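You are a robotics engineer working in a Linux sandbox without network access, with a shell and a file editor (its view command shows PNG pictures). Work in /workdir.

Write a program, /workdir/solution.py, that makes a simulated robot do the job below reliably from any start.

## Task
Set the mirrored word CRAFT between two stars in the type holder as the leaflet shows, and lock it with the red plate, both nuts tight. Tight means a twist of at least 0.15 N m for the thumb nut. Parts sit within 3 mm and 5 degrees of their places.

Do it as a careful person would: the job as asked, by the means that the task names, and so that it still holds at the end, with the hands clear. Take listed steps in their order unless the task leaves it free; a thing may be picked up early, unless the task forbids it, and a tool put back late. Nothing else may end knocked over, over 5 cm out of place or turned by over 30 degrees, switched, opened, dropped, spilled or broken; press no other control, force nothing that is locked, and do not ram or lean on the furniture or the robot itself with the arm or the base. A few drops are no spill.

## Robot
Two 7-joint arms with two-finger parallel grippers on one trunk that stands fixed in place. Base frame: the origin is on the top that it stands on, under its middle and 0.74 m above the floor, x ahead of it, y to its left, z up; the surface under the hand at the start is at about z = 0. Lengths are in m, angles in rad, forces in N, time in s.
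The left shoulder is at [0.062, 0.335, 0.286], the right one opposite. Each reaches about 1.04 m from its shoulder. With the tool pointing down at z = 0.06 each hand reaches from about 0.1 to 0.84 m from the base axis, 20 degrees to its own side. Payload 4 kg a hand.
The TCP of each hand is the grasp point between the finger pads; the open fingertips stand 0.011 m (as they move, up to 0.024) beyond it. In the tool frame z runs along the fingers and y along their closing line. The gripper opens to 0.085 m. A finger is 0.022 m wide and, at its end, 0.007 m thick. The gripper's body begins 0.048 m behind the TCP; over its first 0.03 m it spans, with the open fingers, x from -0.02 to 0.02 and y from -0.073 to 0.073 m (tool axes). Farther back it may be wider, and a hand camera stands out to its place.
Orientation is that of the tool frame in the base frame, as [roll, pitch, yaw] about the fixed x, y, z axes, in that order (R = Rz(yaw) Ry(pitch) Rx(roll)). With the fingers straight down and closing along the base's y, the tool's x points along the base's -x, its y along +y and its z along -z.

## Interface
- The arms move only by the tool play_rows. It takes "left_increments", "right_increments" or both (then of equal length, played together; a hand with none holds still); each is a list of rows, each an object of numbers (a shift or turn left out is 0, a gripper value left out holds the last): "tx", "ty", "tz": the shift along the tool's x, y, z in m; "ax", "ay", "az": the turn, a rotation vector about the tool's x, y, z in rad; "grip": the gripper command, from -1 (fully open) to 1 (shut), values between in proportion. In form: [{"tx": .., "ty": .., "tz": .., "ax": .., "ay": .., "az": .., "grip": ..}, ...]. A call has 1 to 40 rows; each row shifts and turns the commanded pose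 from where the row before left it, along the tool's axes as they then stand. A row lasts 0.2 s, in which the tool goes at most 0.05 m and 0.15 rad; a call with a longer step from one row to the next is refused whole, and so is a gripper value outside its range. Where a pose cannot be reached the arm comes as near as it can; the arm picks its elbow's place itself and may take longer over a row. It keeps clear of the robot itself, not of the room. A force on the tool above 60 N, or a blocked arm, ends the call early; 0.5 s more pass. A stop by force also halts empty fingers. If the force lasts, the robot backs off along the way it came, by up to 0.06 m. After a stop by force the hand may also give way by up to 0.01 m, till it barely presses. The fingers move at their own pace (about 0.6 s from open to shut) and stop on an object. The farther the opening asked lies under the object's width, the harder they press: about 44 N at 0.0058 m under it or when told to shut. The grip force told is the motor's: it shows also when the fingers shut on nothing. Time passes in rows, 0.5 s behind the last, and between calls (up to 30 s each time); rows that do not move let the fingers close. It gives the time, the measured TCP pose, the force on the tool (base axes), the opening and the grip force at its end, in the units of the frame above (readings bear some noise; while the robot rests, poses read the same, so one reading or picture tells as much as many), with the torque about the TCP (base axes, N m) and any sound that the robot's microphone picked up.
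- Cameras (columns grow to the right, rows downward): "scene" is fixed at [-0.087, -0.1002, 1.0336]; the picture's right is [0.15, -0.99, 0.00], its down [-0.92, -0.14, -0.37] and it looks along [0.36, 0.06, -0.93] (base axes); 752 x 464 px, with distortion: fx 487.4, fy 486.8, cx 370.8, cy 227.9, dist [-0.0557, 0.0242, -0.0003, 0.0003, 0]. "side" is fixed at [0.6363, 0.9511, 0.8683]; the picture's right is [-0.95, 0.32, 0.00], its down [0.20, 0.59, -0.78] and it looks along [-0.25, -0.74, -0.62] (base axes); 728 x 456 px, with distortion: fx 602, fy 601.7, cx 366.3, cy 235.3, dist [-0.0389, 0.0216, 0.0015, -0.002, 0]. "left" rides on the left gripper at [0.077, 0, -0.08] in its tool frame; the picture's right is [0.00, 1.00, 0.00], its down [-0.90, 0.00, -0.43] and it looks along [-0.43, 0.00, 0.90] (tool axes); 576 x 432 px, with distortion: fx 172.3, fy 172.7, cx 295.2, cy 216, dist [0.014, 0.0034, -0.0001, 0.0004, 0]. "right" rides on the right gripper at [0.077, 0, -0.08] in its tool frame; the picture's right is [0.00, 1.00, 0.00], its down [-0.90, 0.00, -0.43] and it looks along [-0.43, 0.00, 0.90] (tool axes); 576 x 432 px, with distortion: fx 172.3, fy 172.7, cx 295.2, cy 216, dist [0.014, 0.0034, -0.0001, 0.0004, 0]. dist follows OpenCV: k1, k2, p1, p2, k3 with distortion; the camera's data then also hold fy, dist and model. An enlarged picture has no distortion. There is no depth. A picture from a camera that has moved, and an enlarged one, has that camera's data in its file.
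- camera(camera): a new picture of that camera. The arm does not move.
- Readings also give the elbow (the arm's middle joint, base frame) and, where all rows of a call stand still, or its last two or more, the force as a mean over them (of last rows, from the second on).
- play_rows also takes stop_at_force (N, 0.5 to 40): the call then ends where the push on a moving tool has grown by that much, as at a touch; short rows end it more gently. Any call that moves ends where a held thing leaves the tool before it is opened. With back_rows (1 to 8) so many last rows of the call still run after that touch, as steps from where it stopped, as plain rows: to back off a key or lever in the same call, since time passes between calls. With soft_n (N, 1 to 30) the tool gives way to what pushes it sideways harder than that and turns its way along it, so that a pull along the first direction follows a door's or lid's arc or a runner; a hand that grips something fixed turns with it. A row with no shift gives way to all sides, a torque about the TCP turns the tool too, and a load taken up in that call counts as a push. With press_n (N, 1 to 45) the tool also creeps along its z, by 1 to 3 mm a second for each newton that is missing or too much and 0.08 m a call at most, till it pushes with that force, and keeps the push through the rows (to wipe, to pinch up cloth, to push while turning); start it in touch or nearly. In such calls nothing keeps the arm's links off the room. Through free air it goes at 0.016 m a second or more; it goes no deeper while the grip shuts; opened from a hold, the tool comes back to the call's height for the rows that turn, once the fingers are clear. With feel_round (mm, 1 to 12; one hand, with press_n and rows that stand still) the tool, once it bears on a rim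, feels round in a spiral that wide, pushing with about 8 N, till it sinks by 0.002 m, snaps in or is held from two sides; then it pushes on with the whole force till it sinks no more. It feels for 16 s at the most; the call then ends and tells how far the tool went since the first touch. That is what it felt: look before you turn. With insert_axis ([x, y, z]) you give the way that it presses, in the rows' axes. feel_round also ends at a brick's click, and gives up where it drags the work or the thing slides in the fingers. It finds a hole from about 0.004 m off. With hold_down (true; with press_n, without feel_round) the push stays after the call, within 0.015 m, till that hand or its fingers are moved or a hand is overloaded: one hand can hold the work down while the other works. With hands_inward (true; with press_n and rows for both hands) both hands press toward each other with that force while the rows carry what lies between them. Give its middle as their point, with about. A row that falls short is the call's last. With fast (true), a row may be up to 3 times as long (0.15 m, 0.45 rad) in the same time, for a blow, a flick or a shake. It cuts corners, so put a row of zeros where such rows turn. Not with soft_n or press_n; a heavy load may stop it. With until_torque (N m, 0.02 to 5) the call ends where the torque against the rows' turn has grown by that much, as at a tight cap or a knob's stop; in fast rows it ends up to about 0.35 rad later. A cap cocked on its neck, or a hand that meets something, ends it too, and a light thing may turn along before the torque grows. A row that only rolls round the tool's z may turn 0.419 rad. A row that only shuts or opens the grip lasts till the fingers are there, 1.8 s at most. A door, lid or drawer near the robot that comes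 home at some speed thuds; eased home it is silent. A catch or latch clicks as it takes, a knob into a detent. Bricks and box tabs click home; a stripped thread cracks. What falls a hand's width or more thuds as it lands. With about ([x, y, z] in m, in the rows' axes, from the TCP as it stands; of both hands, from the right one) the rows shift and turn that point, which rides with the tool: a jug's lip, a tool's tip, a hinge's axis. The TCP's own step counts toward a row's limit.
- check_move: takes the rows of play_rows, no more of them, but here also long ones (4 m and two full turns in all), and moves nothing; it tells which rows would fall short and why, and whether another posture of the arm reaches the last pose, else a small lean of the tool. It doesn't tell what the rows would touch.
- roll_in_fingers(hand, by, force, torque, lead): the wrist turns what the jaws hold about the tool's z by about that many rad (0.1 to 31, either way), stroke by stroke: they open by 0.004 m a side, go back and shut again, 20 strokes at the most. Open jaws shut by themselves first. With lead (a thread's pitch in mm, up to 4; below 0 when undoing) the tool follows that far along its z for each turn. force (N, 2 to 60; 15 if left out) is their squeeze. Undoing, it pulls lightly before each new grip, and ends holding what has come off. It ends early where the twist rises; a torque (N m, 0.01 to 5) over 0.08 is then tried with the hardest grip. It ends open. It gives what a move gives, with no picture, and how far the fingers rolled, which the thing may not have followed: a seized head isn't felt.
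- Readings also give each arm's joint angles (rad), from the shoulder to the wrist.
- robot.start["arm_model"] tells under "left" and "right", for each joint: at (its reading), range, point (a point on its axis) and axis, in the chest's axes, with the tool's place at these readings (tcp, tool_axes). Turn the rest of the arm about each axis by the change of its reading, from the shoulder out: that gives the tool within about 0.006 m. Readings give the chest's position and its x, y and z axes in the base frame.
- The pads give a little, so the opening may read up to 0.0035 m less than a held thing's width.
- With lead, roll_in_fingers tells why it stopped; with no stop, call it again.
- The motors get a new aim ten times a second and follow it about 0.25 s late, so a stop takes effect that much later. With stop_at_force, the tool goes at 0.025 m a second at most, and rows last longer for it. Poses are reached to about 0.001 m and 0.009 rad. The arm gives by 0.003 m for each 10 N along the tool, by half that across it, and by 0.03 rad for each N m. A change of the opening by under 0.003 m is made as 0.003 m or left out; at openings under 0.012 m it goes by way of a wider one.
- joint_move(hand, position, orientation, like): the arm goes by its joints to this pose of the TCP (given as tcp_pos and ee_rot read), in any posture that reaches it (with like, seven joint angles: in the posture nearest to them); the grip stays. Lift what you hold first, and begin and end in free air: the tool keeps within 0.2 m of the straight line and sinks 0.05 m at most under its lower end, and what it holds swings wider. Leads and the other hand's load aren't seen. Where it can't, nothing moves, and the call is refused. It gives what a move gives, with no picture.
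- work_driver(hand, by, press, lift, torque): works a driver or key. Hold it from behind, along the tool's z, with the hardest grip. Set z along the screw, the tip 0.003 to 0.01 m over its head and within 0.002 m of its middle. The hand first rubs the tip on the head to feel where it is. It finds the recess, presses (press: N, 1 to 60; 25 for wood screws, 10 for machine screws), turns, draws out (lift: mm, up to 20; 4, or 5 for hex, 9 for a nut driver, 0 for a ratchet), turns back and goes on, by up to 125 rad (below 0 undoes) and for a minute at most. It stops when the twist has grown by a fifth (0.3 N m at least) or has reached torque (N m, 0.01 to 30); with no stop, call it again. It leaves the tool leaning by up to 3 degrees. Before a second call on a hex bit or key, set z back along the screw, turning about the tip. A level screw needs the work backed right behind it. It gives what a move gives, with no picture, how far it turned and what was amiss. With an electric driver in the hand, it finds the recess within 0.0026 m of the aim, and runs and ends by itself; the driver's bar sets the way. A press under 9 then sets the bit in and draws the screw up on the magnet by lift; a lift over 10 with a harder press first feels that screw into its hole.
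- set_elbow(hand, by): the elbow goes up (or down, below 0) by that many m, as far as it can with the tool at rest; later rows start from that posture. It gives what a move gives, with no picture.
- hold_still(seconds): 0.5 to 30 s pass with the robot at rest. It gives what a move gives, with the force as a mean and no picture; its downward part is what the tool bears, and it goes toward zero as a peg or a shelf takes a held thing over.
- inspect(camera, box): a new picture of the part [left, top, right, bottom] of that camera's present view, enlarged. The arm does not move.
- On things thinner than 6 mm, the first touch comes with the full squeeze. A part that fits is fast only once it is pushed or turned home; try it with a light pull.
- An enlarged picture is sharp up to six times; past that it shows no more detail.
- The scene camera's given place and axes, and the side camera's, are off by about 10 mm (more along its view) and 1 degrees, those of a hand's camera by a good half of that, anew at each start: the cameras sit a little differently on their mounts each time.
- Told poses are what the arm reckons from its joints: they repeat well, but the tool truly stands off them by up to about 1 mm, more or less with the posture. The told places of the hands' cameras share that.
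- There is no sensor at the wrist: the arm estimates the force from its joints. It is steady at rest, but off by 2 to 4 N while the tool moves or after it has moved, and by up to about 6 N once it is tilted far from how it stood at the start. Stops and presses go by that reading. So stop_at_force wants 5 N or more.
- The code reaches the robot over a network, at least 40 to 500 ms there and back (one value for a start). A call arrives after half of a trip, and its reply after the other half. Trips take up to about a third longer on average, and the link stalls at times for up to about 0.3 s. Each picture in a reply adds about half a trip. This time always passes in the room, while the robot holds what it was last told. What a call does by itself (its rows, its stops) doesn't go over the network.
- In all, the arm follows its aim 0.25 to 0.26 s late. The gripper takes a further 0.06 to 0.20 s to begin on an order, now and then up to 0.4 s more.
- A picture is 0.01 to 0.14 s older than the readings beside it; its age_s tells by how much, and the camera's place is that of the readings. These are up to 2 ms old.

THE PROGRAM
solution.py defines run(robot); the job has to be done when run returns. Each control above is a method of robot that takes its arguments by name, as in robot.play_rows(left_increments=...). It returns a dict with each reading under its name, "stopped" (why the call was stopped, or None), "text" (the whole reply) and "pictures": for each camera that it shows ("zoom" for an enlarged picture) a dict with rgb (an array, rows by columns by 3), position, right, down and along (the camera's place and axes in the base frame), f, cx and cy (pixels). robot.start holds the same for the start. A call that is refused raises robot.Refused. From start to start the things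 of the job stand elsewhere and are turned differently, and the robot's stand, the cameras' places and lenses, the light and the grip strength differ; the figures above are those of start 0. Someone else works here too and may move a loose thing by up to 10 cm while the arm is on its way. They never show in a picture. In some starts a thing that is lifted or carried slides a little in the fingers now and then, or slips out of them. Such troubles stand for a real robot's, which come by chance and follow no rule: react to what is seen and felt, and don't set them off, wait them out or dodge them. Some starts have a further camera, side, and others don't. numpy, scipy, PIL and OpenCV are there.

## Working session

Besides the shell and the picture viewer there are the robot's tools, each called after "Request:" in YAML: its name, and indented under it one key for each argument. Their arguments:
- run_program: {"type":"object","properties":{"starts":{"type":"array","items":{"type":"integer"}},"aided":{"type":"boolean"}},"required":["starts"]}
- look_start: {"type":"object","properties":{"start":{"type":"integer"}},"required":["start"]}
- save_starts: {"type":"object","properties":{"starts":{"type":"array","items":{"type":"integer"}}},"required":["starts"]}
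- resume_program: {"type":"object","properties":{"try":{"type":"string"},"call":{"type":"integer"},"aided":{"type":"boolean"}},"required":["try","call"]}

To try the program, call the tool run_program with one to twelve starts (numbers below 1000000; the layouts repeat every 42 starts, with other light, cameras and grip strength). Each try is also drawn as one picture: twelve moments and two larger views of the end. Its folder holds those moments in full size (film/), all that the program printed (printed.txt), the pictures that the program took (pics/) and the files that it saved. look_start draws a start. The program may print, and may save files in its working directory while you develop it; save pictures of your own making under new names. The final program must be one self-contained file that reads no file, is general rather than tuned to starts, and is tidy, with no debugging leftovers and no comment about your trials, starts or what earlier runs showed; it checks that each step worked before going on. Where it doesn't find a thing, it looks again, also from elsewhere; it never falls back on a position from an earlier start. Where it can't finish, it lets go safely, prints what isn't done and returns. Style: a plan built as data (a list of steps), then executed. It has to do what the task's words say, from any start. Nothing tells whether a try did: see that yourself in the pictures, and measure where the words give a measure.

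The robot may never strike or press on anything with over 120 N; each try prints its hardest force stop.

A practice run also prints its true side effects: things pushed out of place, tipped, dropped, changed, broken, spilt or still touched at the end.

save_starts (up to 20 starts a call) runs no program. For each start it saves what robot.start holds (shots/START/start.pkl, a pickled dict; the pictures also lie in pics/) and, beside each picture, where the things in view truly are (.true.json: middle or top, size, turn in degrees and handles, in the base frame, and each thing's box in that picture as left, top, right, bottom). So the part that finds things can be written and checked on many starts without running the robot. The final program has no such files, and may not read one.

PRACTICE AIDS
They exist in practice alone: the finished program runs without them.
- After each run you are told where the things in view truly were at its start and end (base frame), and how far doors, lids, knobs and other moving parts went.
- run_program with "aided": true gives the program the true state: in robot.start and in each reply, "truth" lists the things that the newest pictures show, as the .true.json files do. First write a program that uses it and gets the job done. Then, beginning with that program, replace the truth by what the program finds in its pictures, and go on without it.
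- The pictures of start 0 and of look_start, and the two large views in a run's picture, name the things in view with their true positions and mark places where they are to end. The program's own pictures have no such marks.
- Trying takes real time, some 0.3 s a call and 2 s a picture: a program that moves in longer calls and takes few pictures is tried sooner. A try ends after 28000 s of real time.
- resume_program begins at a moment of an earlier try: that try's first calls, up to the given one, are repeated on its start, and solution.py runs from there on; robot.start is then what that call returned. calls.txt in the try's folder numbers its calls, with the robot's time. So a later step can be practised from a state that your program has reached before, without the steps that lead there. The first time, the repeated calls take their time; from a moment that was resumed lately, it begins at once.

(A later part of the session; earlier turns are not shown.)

```bash
cd /workdir; cat dev/p0_models.py dev/p1_vision.py
```

```text
"""Set the mirrored word CRAFT between two stars in the type holder and lock it with plate and nuts.

The job is the list of steps in PLAN at the end of this file.  Things are found by matching their
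look in the pictures, and are then measured by fitting their edges in enlarged hand-camera pictures.
Poses are 4 x 4 matrices in the base frame; lengths are in m, except in the models, which are in mm.
"""
from copy import copy
from dataclasses import dataclass, field, replace
from itertools import product

import cv2
import numpy as np
from scipy.spatial.transform import Rotation

MM = 0.001
WORD = "*CRAFT*"


# ---------------------------------------------------------------- poses

def shift(x=0.0, y=0.0, z=0.0):
    pose = np.eye(4)
    pose[:3, 3] = x, y, z
    return pose


def turn(x=0.0, y=0.0, z=0.0):
    pose = np.eye(4)
    pose[:3, :3] = Rotation.from_rotvec([x, y, z]).as_matrix()
    return pose


def nudge(step):
    """The pose given by three shifts and a rotation vector."""
    return shift(*step[:3]) @ turn(*step[3:6])


def step_between(a, b):
    """The shifts and the rotation vector, in a's axes, that lead from a to b."""
    change = inverse(a) @ b
    return np.r_[change[:3, 3], Rotation.from_matrix(change[:3, :3]).as_rotvec()]


def inverse(pose):
    return np.linalg.inv(pose)


def carry(pose, points):
    return np.asarray(points) @ pose[:3, :3].T + pose[:3, 3]


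def heading(pose):
    """The turn of a pose about the vertical, read from its y axis, which a tilt leaves level."""
    return np.arctan2(-pose[0, 1], pose[1, 1])


def upright(pose, z):
    """The pose laid flat at height z."""
    return shift(pose[0, 3], pose[1, 3], z) @ turn(z=heading(pose))


def apart(a, b):
    """The level distance between two poses."""
    return np.hypot(*(a[:2, 3] - b[:2, 3]))


def wrap(angle):
    return (angle + np.pi) % (2 * np.pi) - np.pi


# ---------------------------------------------------------------- what the things are like (mm)

TABLE, BROWN, GOLD, RED = (186, 176, 154), (90, 64, 22), (215, 180, 85), (145, 35, 27)
STEEL, SHADE, WOOD, BLACK = (168, 165, 158), (135, 133, 128), (128, 92, 68), (36, 36, 38)
ALWAYS, FACING, AVERTED = 0, 1, -1      # when an edge shows, by how the face under it is turned to the camera

GLYPHS = {      # outlines as they stand mirrored on the blocks, holes after the outer line
    "*": [[(r * np.sin(k * np.pi / 5), r * np.cos(k * np.pi / 5)) for k, r in enumerate((6.63, 2.99) * 5)]],
    "C": [[(-1.23, 8.98), (-4.1, 7.97), (-6.16, 6.1), (-3.82, 3.5), (-2.29, 4.91), (-0.82, 5.4), (0.67, 5.24),
           (2.03, 4.44), (3.18, 2.95), (3.8, 1.03), (3.8, -1.03), (3.18, -2.95), (2.03, -4.44), (0.67, -5.24),
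           (-0.82, -5.4), (-2.29, -4.91), (-3.82, -3.5), (-6.16, -6.1), (-4.1, -7.97), (-1.23, -8.98),
           (1.78, -8.66), (4.39, -7.14), (6.33, -4.65), (7.33, -1.6), (7.33, 1.6), (6.33, 4.65), (4.39, 7.14),
           (1.78, 8.66)]],
    "R": [[(7.93, 9.11), (-0.92, 9.0), (-2.31, 8.83), (-3.62, 8.41), (-4.82, 7.72), (-5.86, 6.76), (-6.58, 5.62),
           (-7.0, 4.29), (-7.03, 2.86), (-6.64, 1.49), (-5.92, 0.33), (-4.85, -0.72), (-3.05, -1.69),
           (-7.87, -9.11), (-3.71, -9.11), (0.95, -1.97), (4.41, -1.97), (4.41, -9.11), (7.93, -9.11)],
          [(-3.5, 3.82), (-3.17, 4.45), (-2.55, 4.99), (-1.48, 5.45), (4.41, 5.45), (4.41, 1.55), (-1.47, 1.55),
           (-2.66, 2.07), (-3.21, 2.64), (-3.47, 3.14)]],
    "A": [[(-2.06, 9.08), (-9.39, -9.08), (-5.6, -9.08), (-4.1, -5.35), (4.1, -5.35), (5.6, -9.08), (9.39, -9.08),
           (2.06, 9.08)], [(0, 4.87), (2.7, -1.85), (-2.7, -1.85)]],
    "F": [[(-7.05, 9.03), (-7.05, 5.5), (3.34, 5.5), (3.34, 1.36), (-3.88, 1.36), (-3.88, -2.15), (3.34, -2.15),
           (3.34, -9.03), (6.85, -9.03), (6.85, 9.03)]],
    "T": [[(-7.6, 9.05), (-7.6, 5.5), (-1.78, 5.5), (-1.78, -9.05), (1.78, -9.05), (1.78, 5.5), (7.6, 5.5),
           (7.6, 9.05)]],
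    "K": [[(-8.75, 9.08), (2.19, 0), (-8.75, -9.08), (-3.28, -9.08), (4.74, -2.4), (4.74, -9.08), (8.23, -9.08),
           (8.23, 9.08), (4.74, 9.08), (4.74, 2.4), (-3.28, 9.08)]],
    "L": [[(6.06, 9.05), (2.57, 9.05), (2.57, -5.49), (-6.1, -5.49), (-6.1, -9.05), (6.06, -9.05)]],
}
BLOCK_WIDTH = {"*": 16, "C": 19, "R": 20, "A": 22, "F": 17, "T": 18, "K": 21, "L": 15}
BLOCK_BODY, BLOCK_FOOT, FOOT_TOP, BODY_TOP, GLYPH_TOP = 22, 30, 8, 26.7, 28
SLOT_LENGTH, SLOT_WIDTH, SLOT_FLOOR, HOLDER_TOP = 132, 31.4, 12.5, 20
STUD_X, STUD_TOP = 102, 38
PLATE_WIDTH, PLATE_THICK, REST_TOP = 44, 6, 12
NUT_WIDTH, NUT_TOP = 24.4, 12
LEAFLET_SLOPE = np.radians(60)


def rectangle(length, width, x=0, y=0):
    return np.array([(-1, -1), (1, -1), (1, 1), (-1, 1)]) * (length / 2, width / 2) + (x, y)


def circle(diameter, x=0, y=0, corners=20):
    angles = np.arange(corners) * 2 * np.pi / corners
    return np.c_[np.cos(angles), np.sin(angles)] * diameter / 2 + (x, y)


def stroke(start, end, width):
    start, end = np.array(start, float), np.array(end, float)
    side = (end - start)[::-1] * (-1, 1) * width / 2 / np.linalg.norm(end - start)
    return np.array([start - side, end - side, end + side, start + side])


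def rim(corners, z, contrast=(0, 0, 0), shows=ALWAYS, piece=3.0, hole=False):
    """Cut an outline into pieces, one row each: middle, half span, outward normal, contrast, when it shows.

    The contrast is the colour of the material less that of what lies beside it, or zero if that varies.
    """
    corners = np.array(corners, float)
    following = np.roll(corners, -1, 0)
    clockwise = np.sum(corners[:, 0] * following[:, 1] - corners[:, 1] * following[:, 0]) < 0
    outward = -1 if clockwise != hole else 1
    contrast = np.array(contrast) / max(np.linalg.norm(contrast), 1)
    rows = []
    for a, b in zip(corners, following):
        length = np.linalg.norm(b - a)
        count = max(1, round(length / piece))
        normal = outward * np.array([b[1] - a[1], a[0] - b[0], 0]) / length
        for k in range(count):
            middle, span = a + (b - a) * (k + 0.5) / count, (b - a) * 0.35 / count
            rows.append([*np.r_[middle, z, span, 0] * MM, *normal, *contrast, shows])
    return np.array(rows)


@dataclass
class Solid:
    """A box with rounded edges: the pose of its middle, the half sizes of its core, the radius round that."""
    pose: np.ndarray
    half: np.ndarray
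    radius: float = 0.0

    def at(self, pose):
        return Solid(pose @ self.pose, self.half, self.radius)

    def corners(self):
        return carry(self.pose, np.array(list(product((-1, 1), repeat=3))) * (self.half + self.radius))

    def distance(self, points):
        beyond = np.abs((points - self.pose[:3, 3]) @ self.pose[:3, :3]) - self.half
        return np.linalg.norm(np.maximum(beyond, 0), axis=-1) + np.minimum(beyond.max(-1), 0) - self.radius


def cuboid(xs, ys, zs, radius=0):
    """The solid that spans these ranges (mm)."""
    low, high = np.array([xs, ys, zs], float).T * MM
    return Solid(shift(*(low + high) / 2), np.abs(high - low) / 2 - radius * MM, radius * MM)


@dataclass(eq=False)
class Model:
    """A kind of thing, in a frame at the middle of its underside."""
    name: str
    window: tuple           # middle x, height, length and width of the plane patch in which its look is given
    paint: list             # layers of (outlines, colour) on the table's colour
    solids: list = field(default_factory=list)
    edges: np.ndarray = None
    repeat: float = 2 * np.pi       # the turn after which it looks the same again
    slope: float = 0.0


def block_model(glyph):
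    width = BLOCK_WIDTH[glyph]
    dark = np.subtract(BROWN, TABLE)
    edges = [rim(line, GLYPH_TOP, np.subtract(GOLD, BROWN), hole=k > 0) for k, line in enumerate(GLYPHS[glyph])]
    edges += [rim(rectangle(width, BLOCK_BODY), BODY_TOP, dark, AVERTED, 5),
              rim(rectangle(width, BLOCK_FOOT), 0, dark, FACING, 5)]
    across = (-width / 2, width / 2)
    return Model(glyph, (0, GLYPH_TOP, width, BLOCK_BODY),
                 [([rectangle(width + 1, BLOCK_FOOT)], BROWN), (GLYPHS[glyph], GOLD)],
                 [cuboid(across, (-BLOCK_BODY / 2, BLOCK_BODY / 2), (0, GLYPH_TOP)),
                  cuboid(across, (-BLOCK_FOOT / 2, BLOCK_FOOT / 2), (0, FOOT_TOP))], np.vstack(edges))


BLOCKS = {glyph: block_model(glyph) for glyph in GLYPHS}
SPOT = Model(
    "small thing", (0, 18, 48, 48), [([circle(29)], BROWN), ([circle(14)], (140, 108, 48))],
    [cuboid((-15, 15), (-15, 15), (0, 30))], repeat=0)
HOLDER = Model(
    "holder", (60, HOLDER_TOP, 384, 84),
    [([rectangle(248, 68), rectangle(126, 30, 184)], (160, 153, 136)), ([rectangle(236, 56)], STEEL),
     ([rectangle(36, 6, 135)], STEEL), ([rectangle(SLOT_LENGTH, SLOT_WIDTH)], SHADE),
     ([rectangle(SLOT_LENGTH - 4, SLOT_WIDTH - 4)], STEEL), ([rectangle(92, 20, 193)], WOOD)],
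    [cuboid((-118, 118), (-28, 28), (0, HOLDER_TOP)), cuboid((118, 241), (-11, 11), (0, 22)),
     *(cuboid((x - 3, x + 3), (-3, 3), (0, STUD_TOP)) for x in (-STUD_X, STUD_X))],
    np.vstack([rim(rectangle(235.6, 55.9), HOLDER_TOP, piece=8),
               rim(rectangle(SLOT_LENGTH, SLOT_WIDTH), HOLDER_TOP, (1, 1, 1), FACING, 8, hole=True)]))
PLATE_LINES = [rectangle(232, PLATE_WIDTH), rectangle(SLOT_LENGTH, 23.5)]
PLATE = Model(
    "plate", (0, PLATE_THICK, 260, 72), [(PLATE_LINES, RED)],
    [cuboid((-116, 116), (-PLATE_WIDTH / 2, PLATE_WIDTH / 2), (0, PLATE_THICK))],
    np.vstack([rim(line, z, (1, -2, -1), shows, 8, hole=k > 0) for k, line in enumerate(PLATE_LINES)
               for z, shows in ((PLATE_THICK, AVERTED), (0, FACING))]), repeat=np.pi)
REST = Model(
    "plate rest", (0, REST_TOP, 184, 64), [],
    [cuboid((-92, 92), (-10, 10), (0, REST_TOP)), *(cuboid((x - 7, x + 7), (-32, 32), (0, REST_TOP)) for x in (-85, 85))])
NUT = Model(
    "nut", (0, 8, 44, 44), [([circle(26)], BLACK)], [cuboid((-12, 12), (-12, 12), (0, NUT_TOP))],
    np.vstack([rim(circle(NUT_WIDTH), z, (-1, -1, -1), shows, 4) for z, shows in ((NUT_TOP, AVERTED), (0, FACING))]),
    repeat=0)
LEAFLET = Model(
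    "leaflet", (0, 132, 412, 292),
    [([rectangle(430, 310)], (215, 210, 198)),
     ([stroke((-196, 134), (8, 134), 17), stroke((70, -22), (198, -22), 13), stroke((-38, 113), (64, 113), 10),
       stroke((-194, 46), (-113, 31), 21)], (140, 137, 128)),
     ([stroke((-49, 38), (50, 20), 23), stroke((75, 39), (157, 25), 16), stroke((165, 24), (197, 20), 8),
       stroke((-106, -106), (-75, -111), 8)], (172, 166, 150)),
     ([stroke((-195, -90), (-115, -104), 22)], (170, 135, 118)),
     ([stroke((77, 54), (156, 41), 14), stroke((-26, 38), (27, 32), 9)], (150, 70, 65)),
     ([stroke((-60, -74), (20, -88), 20), stroke((73, -88), (155, -88), 19)], (95, 52, 44)),
     ([stroke((-105, 29), (-74, 25), 8), stroke((-26, 49), (28, 41), 13), stroke((29, -91), (60, -94), 8),
       stroke((163, -88), (197, -88), 8)], (80, 62, 44)),
     ([rectangle(9, 20, x, y) for x, y in ((-194, 105), (-58, 104), (76, 105), (-194, -26))], (85, 83, 78)),
     ([circle(24, -83, -27)], (52, 52, 50))],
    [Solid(shift(z=0.132) @ turn(x=LEAFLET_SLOPE), np.array([0.21, 0.153, 0.004])),
     cuboid((-210, 210), (-76, 117), (0, 10)), cuboid((-210, 210), (20, 90), (0, 160))], slope=LEAFLET_SLOPE)
WALL = cuboid((-2000, 2000), (190, 1000), (0, 2000))        # behind the leaflet, in the leaflet's frame


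# ---------------------------------------------------------------- seeing

class View:
    """A picture with the pose of its camera."""

    def __init__(self, picture, correction=np.eye(4)):
        told = shift(*picture["position"])
        axes = np.array([picture["right"], picture["down"], picture["along"]]).T
        told[:3, :3] = Rotation.from_matrix(axes).as_matrix()
        self.told, self.pose = told, told @ correction
        self.focus = np.array([picture["f"], picture.get("fy", picture["f"])])
        self.centre = np.array([picture["cx"], picture["cy"]])
        self.lens = picture.get("dist", np.zeros(5))
        self.rgb = np.asarray(picture["rgb"], np.float32)
        self.clear = np.ones(self.rgb.shape[:2], np.uint8)

    def without(self, solids):
        """The same view with what these solids hide left out of account."""
        view = copy(self)
        view.clear = self.clear.copy()
        for corners in (solid.corners() for solid in solids):
            if self.depth(corners).min() > 0.004:
                cv2.fillConvexPoly(view.clear, cv2.convexHull(self.pixels(corners).astype(np.int32)), 0)
        return view

    def depth(self, points):
        return (points - self.pose[:3, 3]) @ self.pose[:3, 2]

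    def pixels(self, points, pose=None):
        pose = self.pose if pose is None else pose
        local = (points - pose[:3, 3]) @ pose[:3, :3]
        flat = local[..., :2] / np.maximum(local[..., 2:], 0.001)
        square = np.minimum((flat * flat).sum(-1, keepdims=True), 5.0)
        return flat * (1 + square * (self.lens[0] + square * self.lens[1])) * self.focus + self.centre

    def read(self, image, pixels):
        """The image's values at a grid of pixels, and which of them are in plain view."""
        pixels = np.clip(pixels, -9, 9999).astype(np.float32)
        values = cv2.remap(image, pixels, None, cv2.INTER_LINEAR, borderMode=cv2.BORDER_REPLICATE)
        return values, cv2.remap(self.clear, pixels, None, cv2.INTER_NEAREST) > 0

    def shows(self, points):
        """Which of the points are in plain view."""
        return self.read(self.rgb, self.pixels(np.atleast_2d(points))[None])[1][0]

    def smoothed(self, size, point):
        """The picture's tones with no detail finer than the given size at that point."""
        pixels = size * self.focus[0] / np.linalg.norm(point - self.pose[:3, 3])
        return cv2.GaussianBlur(tones(self.rgb), (0, 0), max(0.4 * pixels, 0.3))


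def tones(rgb):
    """Lightness, redness and yellowness on a log scale, so that exposure and colour cast only add a constant."""
    mix = np.array([[0.33, 0.34, 0.33], [2.0, -2.0, 0.0], [1.0, 1.0, -2.0]], np.float32)
    return np.log(np.asarray(rgb, np.float32) + 15) @ mix.T


def pattern(model, cell):
    """The model's look in tones, on a grid of the given cell size."""
    middle, _, length, width = model.window
    size = np.round(np.array([length, width]) * MM / cell).astype(int)
    canvas = np.full((size[1] * 4, size[0] * 4, 3), TABLE, np.uint8)
    for outlines, colour in model.paint:
        lines = [(np.array(line) - (middle, 0)) * 4 * MM / cell + size * 2 - 0.5 for line in outlines]
        cv2.fillPoly(canvas, [np.round(line * 16).astype(np.int32) for line in lines], colour, cv2.LINE_AA, 4)
    look = cv2.resize(cv2.GaussianBlur(tones(canvas), (0, 0), 1.5), tuple(size), interpolation=cv2.INTER_AREA)
    return look - look.mean((0, 1))


def likeness(view, image, model, look, pose, reach, cell):
    """How like the model the picture is (at most 1) when it is shifted from the pose by up to reach.

    Gives a grid of scores and the grid of the places that they are for.
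    """
    middle = pose @ shift(model.window[0] * MM, 0, model.window[1] * MM)
    plane = middle @ turn(x=model.slope)
    counts = look.shape[1::-1] + 2 * np.ceil(np.ones(2) * reach / cell).astype(int)
    along, across = ((np.arange(n) - (n - 1) / 2) * cell for n in counts)
    grid = plane[:3, 3] + along[None, :, None] * plane[:3, 0] + across[:, None, None] * plane[:3, 1]
    patch, seen = view.read(image, view.pixels(grid))
    seen = seen.astype(np.float32)
    patch = (patch - patch.mean((0, 1))) * seen[..., None]
    rows, columns = look.shape[:2]

    def window_sums(values):
        table = cv2.integral(values, sdepth=cv2.CV_64F)
        return table[rows:, columns:] - table[rows:, :-columns] - table[:-rows, columns:] + table[:-rows, :-columns]

    def weighed_by(weights):
        return cv2.matchTemplate(seen, np.ascontiguousarray(weights), cv2.TM_CCORR)

    count = np.maximum(window_sums(seen), 1)
    patch_sum, look_sum = window_sums(patch), np.dstack([weighed_by(look[..., k]) for k in range(3)])
    common = cv2.matchTemplate(patch, look, cv2.TM_CCORR) - (patch_sum * look_sum).sum(-1) / count
    patch_spread = window_sums((patch * patch).sum(-1)) - (patch_sum * patch_sum).sum(-1) / count
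    look_spread = weighed_by((look * look).sum(-1)) - (look_sum * look_sum).sum(-1) / count
    scores = 2 * common / (patch_spread + np.maximum(look_spread, 0.7 * (look * look).sum()))
    places = (grid[:len(scores), :scores.shape[1]] + grid[rows - 1:, columns - 1:]) / 2
    if model.slope:
        rays = places - view.pose[:3, 3]
        places = places + rays * (middle[2, 3] - places[..., 2:]) / np.minimum(rays[..., 2:], -0.001)
    return scores, places - middle[:3, 3] + pose[:3, 3]


def best_match(view, models, poses, reach, cell):
    """The score, the model and the pose that suit the picture best among the models shifted from the poses."""
    image = view.smoothed(cell, poses[len(poses) // 2][:3, 3])
    best = (-1.0, None, None)
    for model in models:
        look = pattern(model, cell)
        for pose in poses:
            scores, places = likeness(view, image, model, look, pose, reach, cell)
            top = np.unravel_index(scores.argmax(), scores.shape)
            if scores[top] > best[0]:
                best = (scores[top], model, shift(*places[top] - pose[:3, 3]) @ pose)
    return best


def turned(pose, span, step):
    """The pose turned about its z in steps, over the given span in all."""
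    count = max(1, round(span / step))
    return [pose @ turn(z=(k - count // 2) * step) for k in range(count)]


def search(view, models, near, reach, cell, span=None):
    """Match in a coarse and a fine pass; span limits the turns that are tried round that of near."""
    model = models[0]
    step = min(np.radians(10), 6 * cell / (model.window[2] * MM))
    score, model, pose = best_match(view, models, turned(near, span or model.repeat, step), reach, cell)
    fine = turned(pose, 1.75 * step if model.repeat else 0, step / 4)
    return best_match(view, [model], fine, 3 * cell, cell / 2)


def spots(view, model, near, reach, least):
    """The poses of all the places that look like a small round model, the best first."""
    cell = 0.003
    image = view.smoothed(cell, near[:3, 3])
    scores, places = likeness(view, image, model, pattern(model, cell), near, reach, cell)
    peaks = (scores >= cv2.dilate(scores, np.ones((13, 13), np.uint8))) & (scores > least)
    return [shift(*place) for place in places[peaks][np.argsort(-scores[peaks])]]


@dataclass
class Marks:
    """Where pieces of a model's edges were seen in a view."""
    view: View
    points: np.ndarray      # on the model
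    pixels: np.ndarray
    normals: np.ndarray     # in the picture, scaled from pixels to m
    sought: int

    def misses(self, pose, camera=None):
        return ((self.view.pixels(carry(pose, self.points), camera) - self.pixels) * self.normals).sum(1)


def find_edges(view, edges, pose, span):
    """Seek each visible piece of edge within span of where the pose puts it."""
    middles = carry(pose, edges[:, :3])
    halves, outward = edges[:, 3:6] @ pose[:3, :3].T, edges[:, 6:9] @ pose[:3, :3].T
    facing = ((view.pose[:3, 3] - middles) * outward).sum(1)
    starts, ends = view.pixels(middles - halves), view.pixels(middles + halves)
    centres, lines = (starts + ends) / 2, ends - starts
    normals = lines[:, ::-1] * (-1, 1) / np.maximum(np.linalg.norm(lines, axis=1, keepdims=True), 1e-6)
    normals *= np.sign(((view.pixels(middles + outward * MM) - centres) * normals).sum(1, keepdims=True))
    scale = view.focus[0] / np.maximum(view.depth(middles), 0.01)
    offsets = np.linspace(-1, 1, 41)
    extent = np.maximum(span * scale, 3.0)
    grid = (centres[:, None, None] + lines[:, None, None] * np.linspace(-0.5, 0.5, 15)[None, None, :, None]
            + (normals * extent[:, None])[:, None, None] * offsets[None, :, None, None])
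    colours, seen = view.read(cv2.GaussianBlur(view.rgb, (0, 0), 0.9), grid.reshape(len(edges), -1, 2))
    sought = seen.all(1) & (facing * edges[:, 12] >= 0)
    profiles = colours.reshape(len(edges), len(offsets), -1, 3).mean(2)
    fall = -np.gradient(profiles, axis=1) / (extent[:, None, None] * (offsets[1] - offsets[0]))
    any_contrast = np.hypot(fall.mean(2), 2 * (fall[..., 0] - fall[..., 2]))
    strength = np.where(edges[:, 9:12].any(1)[:, None], (fall * edges[:, None, 9:12]).sum(2), any_contrast)
    peaks = (strength[:, 1:-1] >= strength[:, :-2]) & (strength[:, 1:-1] > strength[:, 2:])
    merit = np.where(peaks, strength[:, 1:-1] * (1 - 0.5 * offsets[1:-1] ** 2), 0)
    rows, top = np.arange(len(edges)), merit.argmax(1) + 1
    before, peak, after = (strength[rows, top + k] for k in (-1, 0, 1))
    offset = offsets[top] + (offsets[1] - offsets[0]) * (after - before) / np.maximum(4 * peak - 2 * before - 2 * after, 1e-6)
    good = sought & (merit.max(1) > 0.8)
    pixels = centres + normals * (offset * extent)[:, None]
    return Marks(view, edges[good, :3], pixels[good], (normals / scale[:, None])[good], sought.sum())


def least_misses(misses, spread, tolerance, change):
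    """Robust least squares: improve the change, of about the given spread, that is to make the misses vanish."""
    slopes = np.array([(misses(change + probe * 0.01) - misses(change - probe * 0.01)) * 50
                       for probe in np.diag(spread)]).T
    scaled = change / np.maximum(spread, 1e-9)
    for _ in range(8):
        errors = misses(scaled * spread)
        weighted = slopes.T / (tolerance ** 2 + errors ** 2)
        scaled -= np.linalg.solve(weighted @ slopes + np.eye(len(spread)), weighted @ errors + scaled)
    return scaled * spread


def agreement(marks, misses):
    """The share of the edges sought that lie within a pixel, or 0.3 mm, of where they should."""
    close = (np.abs(miss) < np.maximum(np.linalg.norm(m.normals, axis=1), 0.0003) for m, miss in zip(marks, misses))
    return sum(c.sum() for c in close) / max(sum(m.sought for m in marks), 12)


def fit(views, edges, pose, spread, span=0.002):
    """Refine a pose by its edges.  Gives the pose, the share of the edges that agree, and the marks."""
    prior, change = pose, np.zeros(6)
    for span in (span, span / 2, 0.0006):
        marks = [find_edges(view, edges, pose, span) for view in views]
        change = least_misses(lambda step: np.concatenate([m.misses(prior @ nudge(step)) for m in marks]),
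                              np.array(spread), span / 4, change)
        pose = prior @ nudge(change)
    return pose, agreement(marks, [m.misses(pose) for m in marks]), marks
```

```bash
cd /workdir; cat dev/p2_arm.py
```

```text
# ---------------------------------------------------------------- moving

DOWN = turn(x=np.pi)
UPPER_ARM, FOREARM, WRIST_TO_TCP = 0.4208, 0.3143, 0.3095
FULL_OPENING = 0.085
CAMERA = shift(0.077, 0, -0.0814) @ turn(y=np.radians(-25.5)) @ turn(z=np.pi / 2)      # in the tool frame
TRUNK = [cuboid((-48, 48), (-48, 48), (-50, 100), 45), cuboid((-100, 97), (-28, 28), (95, 122)),
         cuboid((-42, 2), (-20, 26), (0, 760), 20), cuboid((-130, 70), (-130, 130), (700, 900))]
TABLE_TOP = cuboid((-2000, 2000), (-2000, 2000), (-100, 0))


class Setback(Exception):
    """Something did not go as planned; the step may be tried afresh."""


def tool_pose(x, y, z, yaw, lean=0.0):
    """The fingers pointing down, the camera's side heading along yaw and raised by lean."""
    return shift(x, y, z) @ turn(z=yaw) @ turn(y=-lean) @ DOWN


def raised(pose, by):
    return shift(z=by) @ pose


def fingertip(opening):
    """How far the fingertips stand beyond the TCP."""
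    return np.sqrt(0.0573 ** 2 - (opening / 2 - 0.0054) ** 2) - 0.0331


def rod(start, end, radius):
    along = end - start
    pose = shift(*(start + end) / 2)
    pose[:3, :3] = Rotation.align_vectors([along], [(0, 0, 1)])[0].as_matrix()
    return Solid(pose, np.array([0, 0, np.linalg.norm(along) / 2]), radius)


def gripper_solids(opening):
    """The parts of the gripper that its own camera sees, in the tool frame."""
    inner, tip = opening / 2 / MM, fingertip(opening) / MM
    solids = [cuboid((-22, 22), (-40, 40), (-85, -55))]
    for side in (-1, 1):
        solids += [cuboid((-12, 12), (side * inner, side * (inner + 16)), (tip - 42, tip + 1)),
                   cuboid((-21, 21), (side * min(inner, 10 + inner / 2), side * (inner + 36)), (-85, tip - 37))]
    return solids


def hand_balls(opening):
    """Balls (x, y, z, radius) that cover fingers, gripper, camera and wrist, in the tool frame."""
    inner, tip = opening / 2 / MM, fingertip(opening) / MM
    balls = [(0, 0, -80, 44), (0, 0, -120, 44), (77, 0, -85, 27), (-45, 0, -95, 24), (55, 0, -135, 40),
             (0, 0, -170, 46), (0, 0, -215, 46), (0, 0, -260, 46), (0, 0, -310, 56)]
    for side in (-1, 1):
        balls += [(x, side * (inner + 4), tip - 4, 4.5) for x in (-7, 0, 7)]
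        balls += [(0, side * (inner + 7), tip - 22, 12), (0, side * (inner + 12), tip - 52, 22)]
    return np.array(balls) * MM


def load_balls(solid):
    """Balls that cover a solid, in rows along its length."""
    radius = solid.half.min()
    ranges = [np.linspace(radius - half, half - radius, int(np.ceil(half / 0.012))) for half in solid.half]
    centres = carry(solid.pose, list(product(*ranges)))
    return np.c_[centres, np.full(len(centres), radius)]


class Arm:
    """One arm with its gripper and camera.

    Ways are planned in postures: the wrist's distance and bearing from the shoulder, the height of
    the TCP, the tool's turn from that bearing, and its lean.
    """

    def __init__(self, cell, side):
        self.cell, self.side = cell, side
        self.outward = 1 if side == "left" else -1
        self.shoulder = np.array([0.06, 0.33 * self.outward, 0.286])
        self.column = rod(self.shoulder * (1, 1, 0), self.shoulder, 0.05)
        self.correction = np.eye(4)     # from the told pose of the camera to its true one
        self.calibrated = False
        self.load = None                # the thing in the fingers
        self.hold = None                # its pose in the tool frame

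    def reading(self, name):
        return self.cell.readings[f"{self.side}_{name}"]

    @property
    def pose(self):
        pose = shift(*self.reading("tcp_pos"))
        pose[:3, :3] = Rotation.from_euler("xyz", self.reading("ee_rot")).as_matrix()
        return pose

    @property
    def opening(self):
        return self.reading("grip_width")

    def solids(self, posture=None):
        """The arm as it stands, or would stand in a posture."""
        pose, elbow = self.pose, np.array(self.reading("elbow"))
        if posture is not None:
            (pose,), (elbow,), _ = self.chain(posture[None])
        wrist, palm, eye = carry(pose, [(0, 0, -WRIST_TO_TCP), (0, 0, -0.05), (0.065, 0, -0.1)])
        return [self.column, rod(self.shoulder, elbow, 0.06), rod(elbow, wrist, 0.055), rod(wrist, palm, 0.05),
                rod(palm, eye, 0.045), cuboid((-22, 22), (-75, 75), (-80, 24)).at(pose)]

    # -- reckoning

    def posture(self, pose):
        out = carry(pose, (0, 0, -WRIST_TO_TCP))[:2] - self.shoulder[:2]
        bearing = np.arctan2(out[1], out[0])
        return np.array([np.hypot(*out), bearing, pose[2, 3], wrap(heading(pose @ DOWN) - bearing),
                         np.arctan2(pose[2, 0], -pose[2, 2])])

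    def chain(self, postures):
        """Tool poses, elbows and wrists for rows of postures, with the elbow up."""
        radius, bearing, height, spin, lean = postures.T
        poses = np.tile(np.eye(4), (len(postures), 1, 1))
        poses[:, :3, :3] = Rotation.from_euler("ZY", np.c_[bearing + spin, -lean]).as_matrix() @ DOWN[:3, :3]
        out, up = np.c_[np.cos(bearing), np.sin(bearing), 0 * bearing], np.array([0, 0, 1])
        rise = height + WRIST_TO_TCP * np.cos(lean) - self.shoulder[2]
        wrists = self.shoulder + out * radius[:, None] + up * rise[:, None]
        poses[:, :3, 3] = wrists + WRIST_TO_TCP * poses[:, :3, 2]
        span = np.hypot(radius, rise)
        bend = (UPPER_ARM ** 2 + span ** 2 - FOREARM ** 2) / (2 * UPPER_ARM * span)
        slope = (np.arctan2(rise, radius) + np.arccos(np.clip(bend, -1, 1)))[:, None]
        return poses, self.shoulder + UPPER_ARM * (out * np.cos(slope) + up * np.sin(slope)), wrists

    def slack(self, postures, solids, balls):
        """For each posture: what is left of the arm's limits, and its distance from each solid."""
        poses, elbows, wrists = self.chain(postures)
        span = np.linalg.norm(wrists - self.shoulder, axis=1)
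        forearm = np.einsum("nij,ni->nj", poses[:, :3, :3], wrists - elbows) / FOREARM     # in the tool frame
        roll = wrap(np.arctan2(forearm[:, 1], -forearm[:, 0] + 1e-9) - np.pi + postures[:, 3]) - postures[:, 3]
        limits = np.c_[span - 0.255, 0.727 - span, forearm[:, 2] + 0.37, (0.98 - forearm[:, 2]) * 0.5,
                       (2.75 - np.abs(roll)) * 0.1, (2.6 - np.abs(postures[:, 1])) * 0.1]
        hand = np.einsum("nij,bj->nbi", poses[:, :3, :3], balls[:, :3]) + poses[:, None, :3, 3]
        links = [elbows + share * (end - elbows) for end in (wrists, self.shoulder) for share in (0.15, 0.4, 0.65)]
        centres, radii = np.hstack([hand, np.stack(links, 1)]), np.r_[balls[:, 3], [0.05] * len(links)]
        return limits, np.array([(solid.distance(centres) - radii).min(1) for solid in solids]).T

    def balls(self, opening, load=None, hold=None):
        carried = [load_balls(load.model.solids[0].at(hold))] if load else []
        return np.vstack([hand_balls(opening), *carried])

    def strain(self, poses, obstacles, balls):
        """How awkward the worst of these poses is for the arm; infinite if one is out of the question."""
        solids, berths = zip(*obstacles)
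        limits, gaps = self.slack(np.array([self.posture(pose) for pose in poses]), solids, balls)
        room = (gaps / berths).min()
        if limits.min() < 0 or room < 0.25:
            return np.inf
        return 2 * max(0, 1 - room) + np.maximum(0, 1 - limits.min(0) / 0.06).sum()

    def ways(self, goal):
        """Free ways to the goal, the shortest first, each as finely spaced postures."""
        start, end = self.posture(self.pose), self.posture(goal)
        roll = self.reading("joint angles")[6] * self.outward
        start[3] = wrap(start[3] + roll) - roll
        solids, berths = zip(*self.cell.obstacles(self), (TABLE_TOP, 0.02))
        balls = self.balls(self.opening, self.load, self.hold)
        wanted = np.r_[np.zeros(6), berths]
        allowed = np.minimum(wanted, np.hstack(self.slack(np.array([start, end]), solids, balls)).min(0)) - 0.001
        low, high = np.minimum(start, end), np.maximum(start, end)
        low, high = low - (0.15, 0.4, 0, 0.8, 0.1), high + (0.15, 0.4, 0.3, 0.8, 0.1)
        random = np.random.default_rng(0)
        routes = [np.array([start, *random.uniform(low, high, (stops, 5)), end]) for stops in [0] + [1, 2] * 400]
        lengths = [np.linalg.norm(np.diff(route, axis=0) * (1, 0.5, 2, 0.12, 0.3), axis=1) for route in routes]
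        for route, legs in sorted(zip(routes, lengths), key=lambda pair: pair[1].sum()):
            way = np.vstack([np.linspace(a, b, int(leg / 0.012) + 2) for a, b, leg in zip(route, route[1:], legs)])
            if (np.hstack(self.slack(way, solids, balls)) >= allowed).all():
                yield way

    # -- moving

    def rows(self, poses):
        """The rows that lead through the poses from where the tool is."""
        steps = (step_between(a, b) for a, b in zip([self.pose, *poses], poses))
        return [dict(zip(("tx", "ty", "tz", "ax", "ay", "az"), map(float, step))) for step in steps]

    def call(self, control, **arguments):
        """Use a control of the robot, keep its readings, and notice if the load has gone."""
        try:
            reply = getattr(self.cell.robot, control)(**arguments)
        except self.cell.robot.Refused as refusal:
            raise Setback(f"the robot refused {control}: {refusal}") from refusal
        self.cell.readings.update(reply)
        if self.load:
            self.load.pose = self.pose @ self.hold
            if self.opening < 0.008:
                lost, self.load = self.load, None
                self.cell.forget(lost)
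                raise Setback(f"the {lost.model.name} slipped out of the fingers")
        return reply

    def play(self, rows, **options):
        """Play rows; tells whether they were stopped."""
        return any(self.call("play_rows", **{f"{self.side}_increments": rows[k:k + 40]}, **options)["stopped"]
                   for k in range(0, len(rows), 40))

    def paced(self, way, goal):
        """Poses along a way, a row apart."""
        poses = self.chain(way)[0]
        shifts = np.linalg.norm(np.diff(poses[:, :3, 3], axis=0), axis=1)
        turns = np.hypot(np.diff(way[:, 1] + way[:, 3]), np.diff(way[:, 4]))
        effort = np.r_[0, np.cumsum(np.maximum(shifts / (0.022 if self.load else 0.045), turns / 0.125) + 1e-6)]
        marks = np.linspace(0, effort[-1], int(effort[-1]) + 2)[1:-1]
        postures = np.array([np.interp(marks, effort, column) for column in way.T]).T
        return [*(self.chain(postures)[0] if len(marks) else []), goal]

    def travel(self, goal):
        """Go to the goal through free air."""
        for way, _ in zip(self.ways(goal), range(4)):
            poses = self.paced(way, goal)
            sample = poses[::-max(2, len(poses) // 39 + 1)][::-1]
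            reply = self.cell.robot.check_move(**{f"{self.side}_increments": self.rows(sample)})
            if "fall short" not in reply["text"]:
                stopped = self.play(self.rows(poses))
                miss = np.abs(step_between(self.pose, goal))
                if stopped or miss[:3].max() > 0.008 or miss[3:].max() > 0.05:
                    raise Setback(f"the {self.side} arm did not get where it was sent")
                return
        raise Setback(f"the {self.side} arm finds no free way")

    def straight(self, goal, pace=0.015, **options):
        """Go to the goal in a straight line, pace m a row; tells whether it was stopped."""
        start, step = self.pose, step_between(self.pose, goal)
        count = int(max(np.linalg.norm(step[:3]) / pace, np.linalg.norm(step[3:]) / 0.1)) + 1
        return self.play(self.rows([start @ nudge(step * (k + 1) / count) for k in range(count)]), **options)

    def settle(self, goal, tolerance):
        """Close in on the goal till it is met within the tolerances for the six parts of a step."""
        for _ in range(6):
            if (np.abs(step_between(self.pose, goal)) < tolerance).all():
                return
            self.straight(goal)

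    def grip(self, opening):
        self.play([{"grip": float(np.clip(1 - 2 * opening / FULL_OPENING, -1, 1))}])

    # -- looking

    def look(self, points=None):
        """A view from the hand, enlarged on the points if any are given; None if they are out of its sight."""
        if points is None:
            picture = self.cell.robot.camera(camera=self.side)["pictures"][self.side]
        else:
            lens = View(self.cell.robot.start["pictures"][self.side])
            size = np.array(lens.rgb.shape[1::-1])
            pixels = lens.pixels(points, self.pose @ CAMERA @ self.correction)
            low, high = np.clip(pixels.min(0), 0, size), np.clip(pixels.max(0), 0, size)
            if (high - low).min() < 2:
                return None
            box = np.ceil(size * max(1 / 6, *(high - low) / size))
            corner = np.clip(np.round((low + high - box) / 2), 0, size - box)
            picture = self.cell.robot.inspect(camera=self.side, box=[int(n) for n in (*corner, *corner + box)])
            picture = picture["pictures"]["zoom"]
        view = View(picture, self.correction)
        return view.without(solid.at(view.told @ inverse(CAMERA)) for solid in gripper_solids(self.opening))
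```

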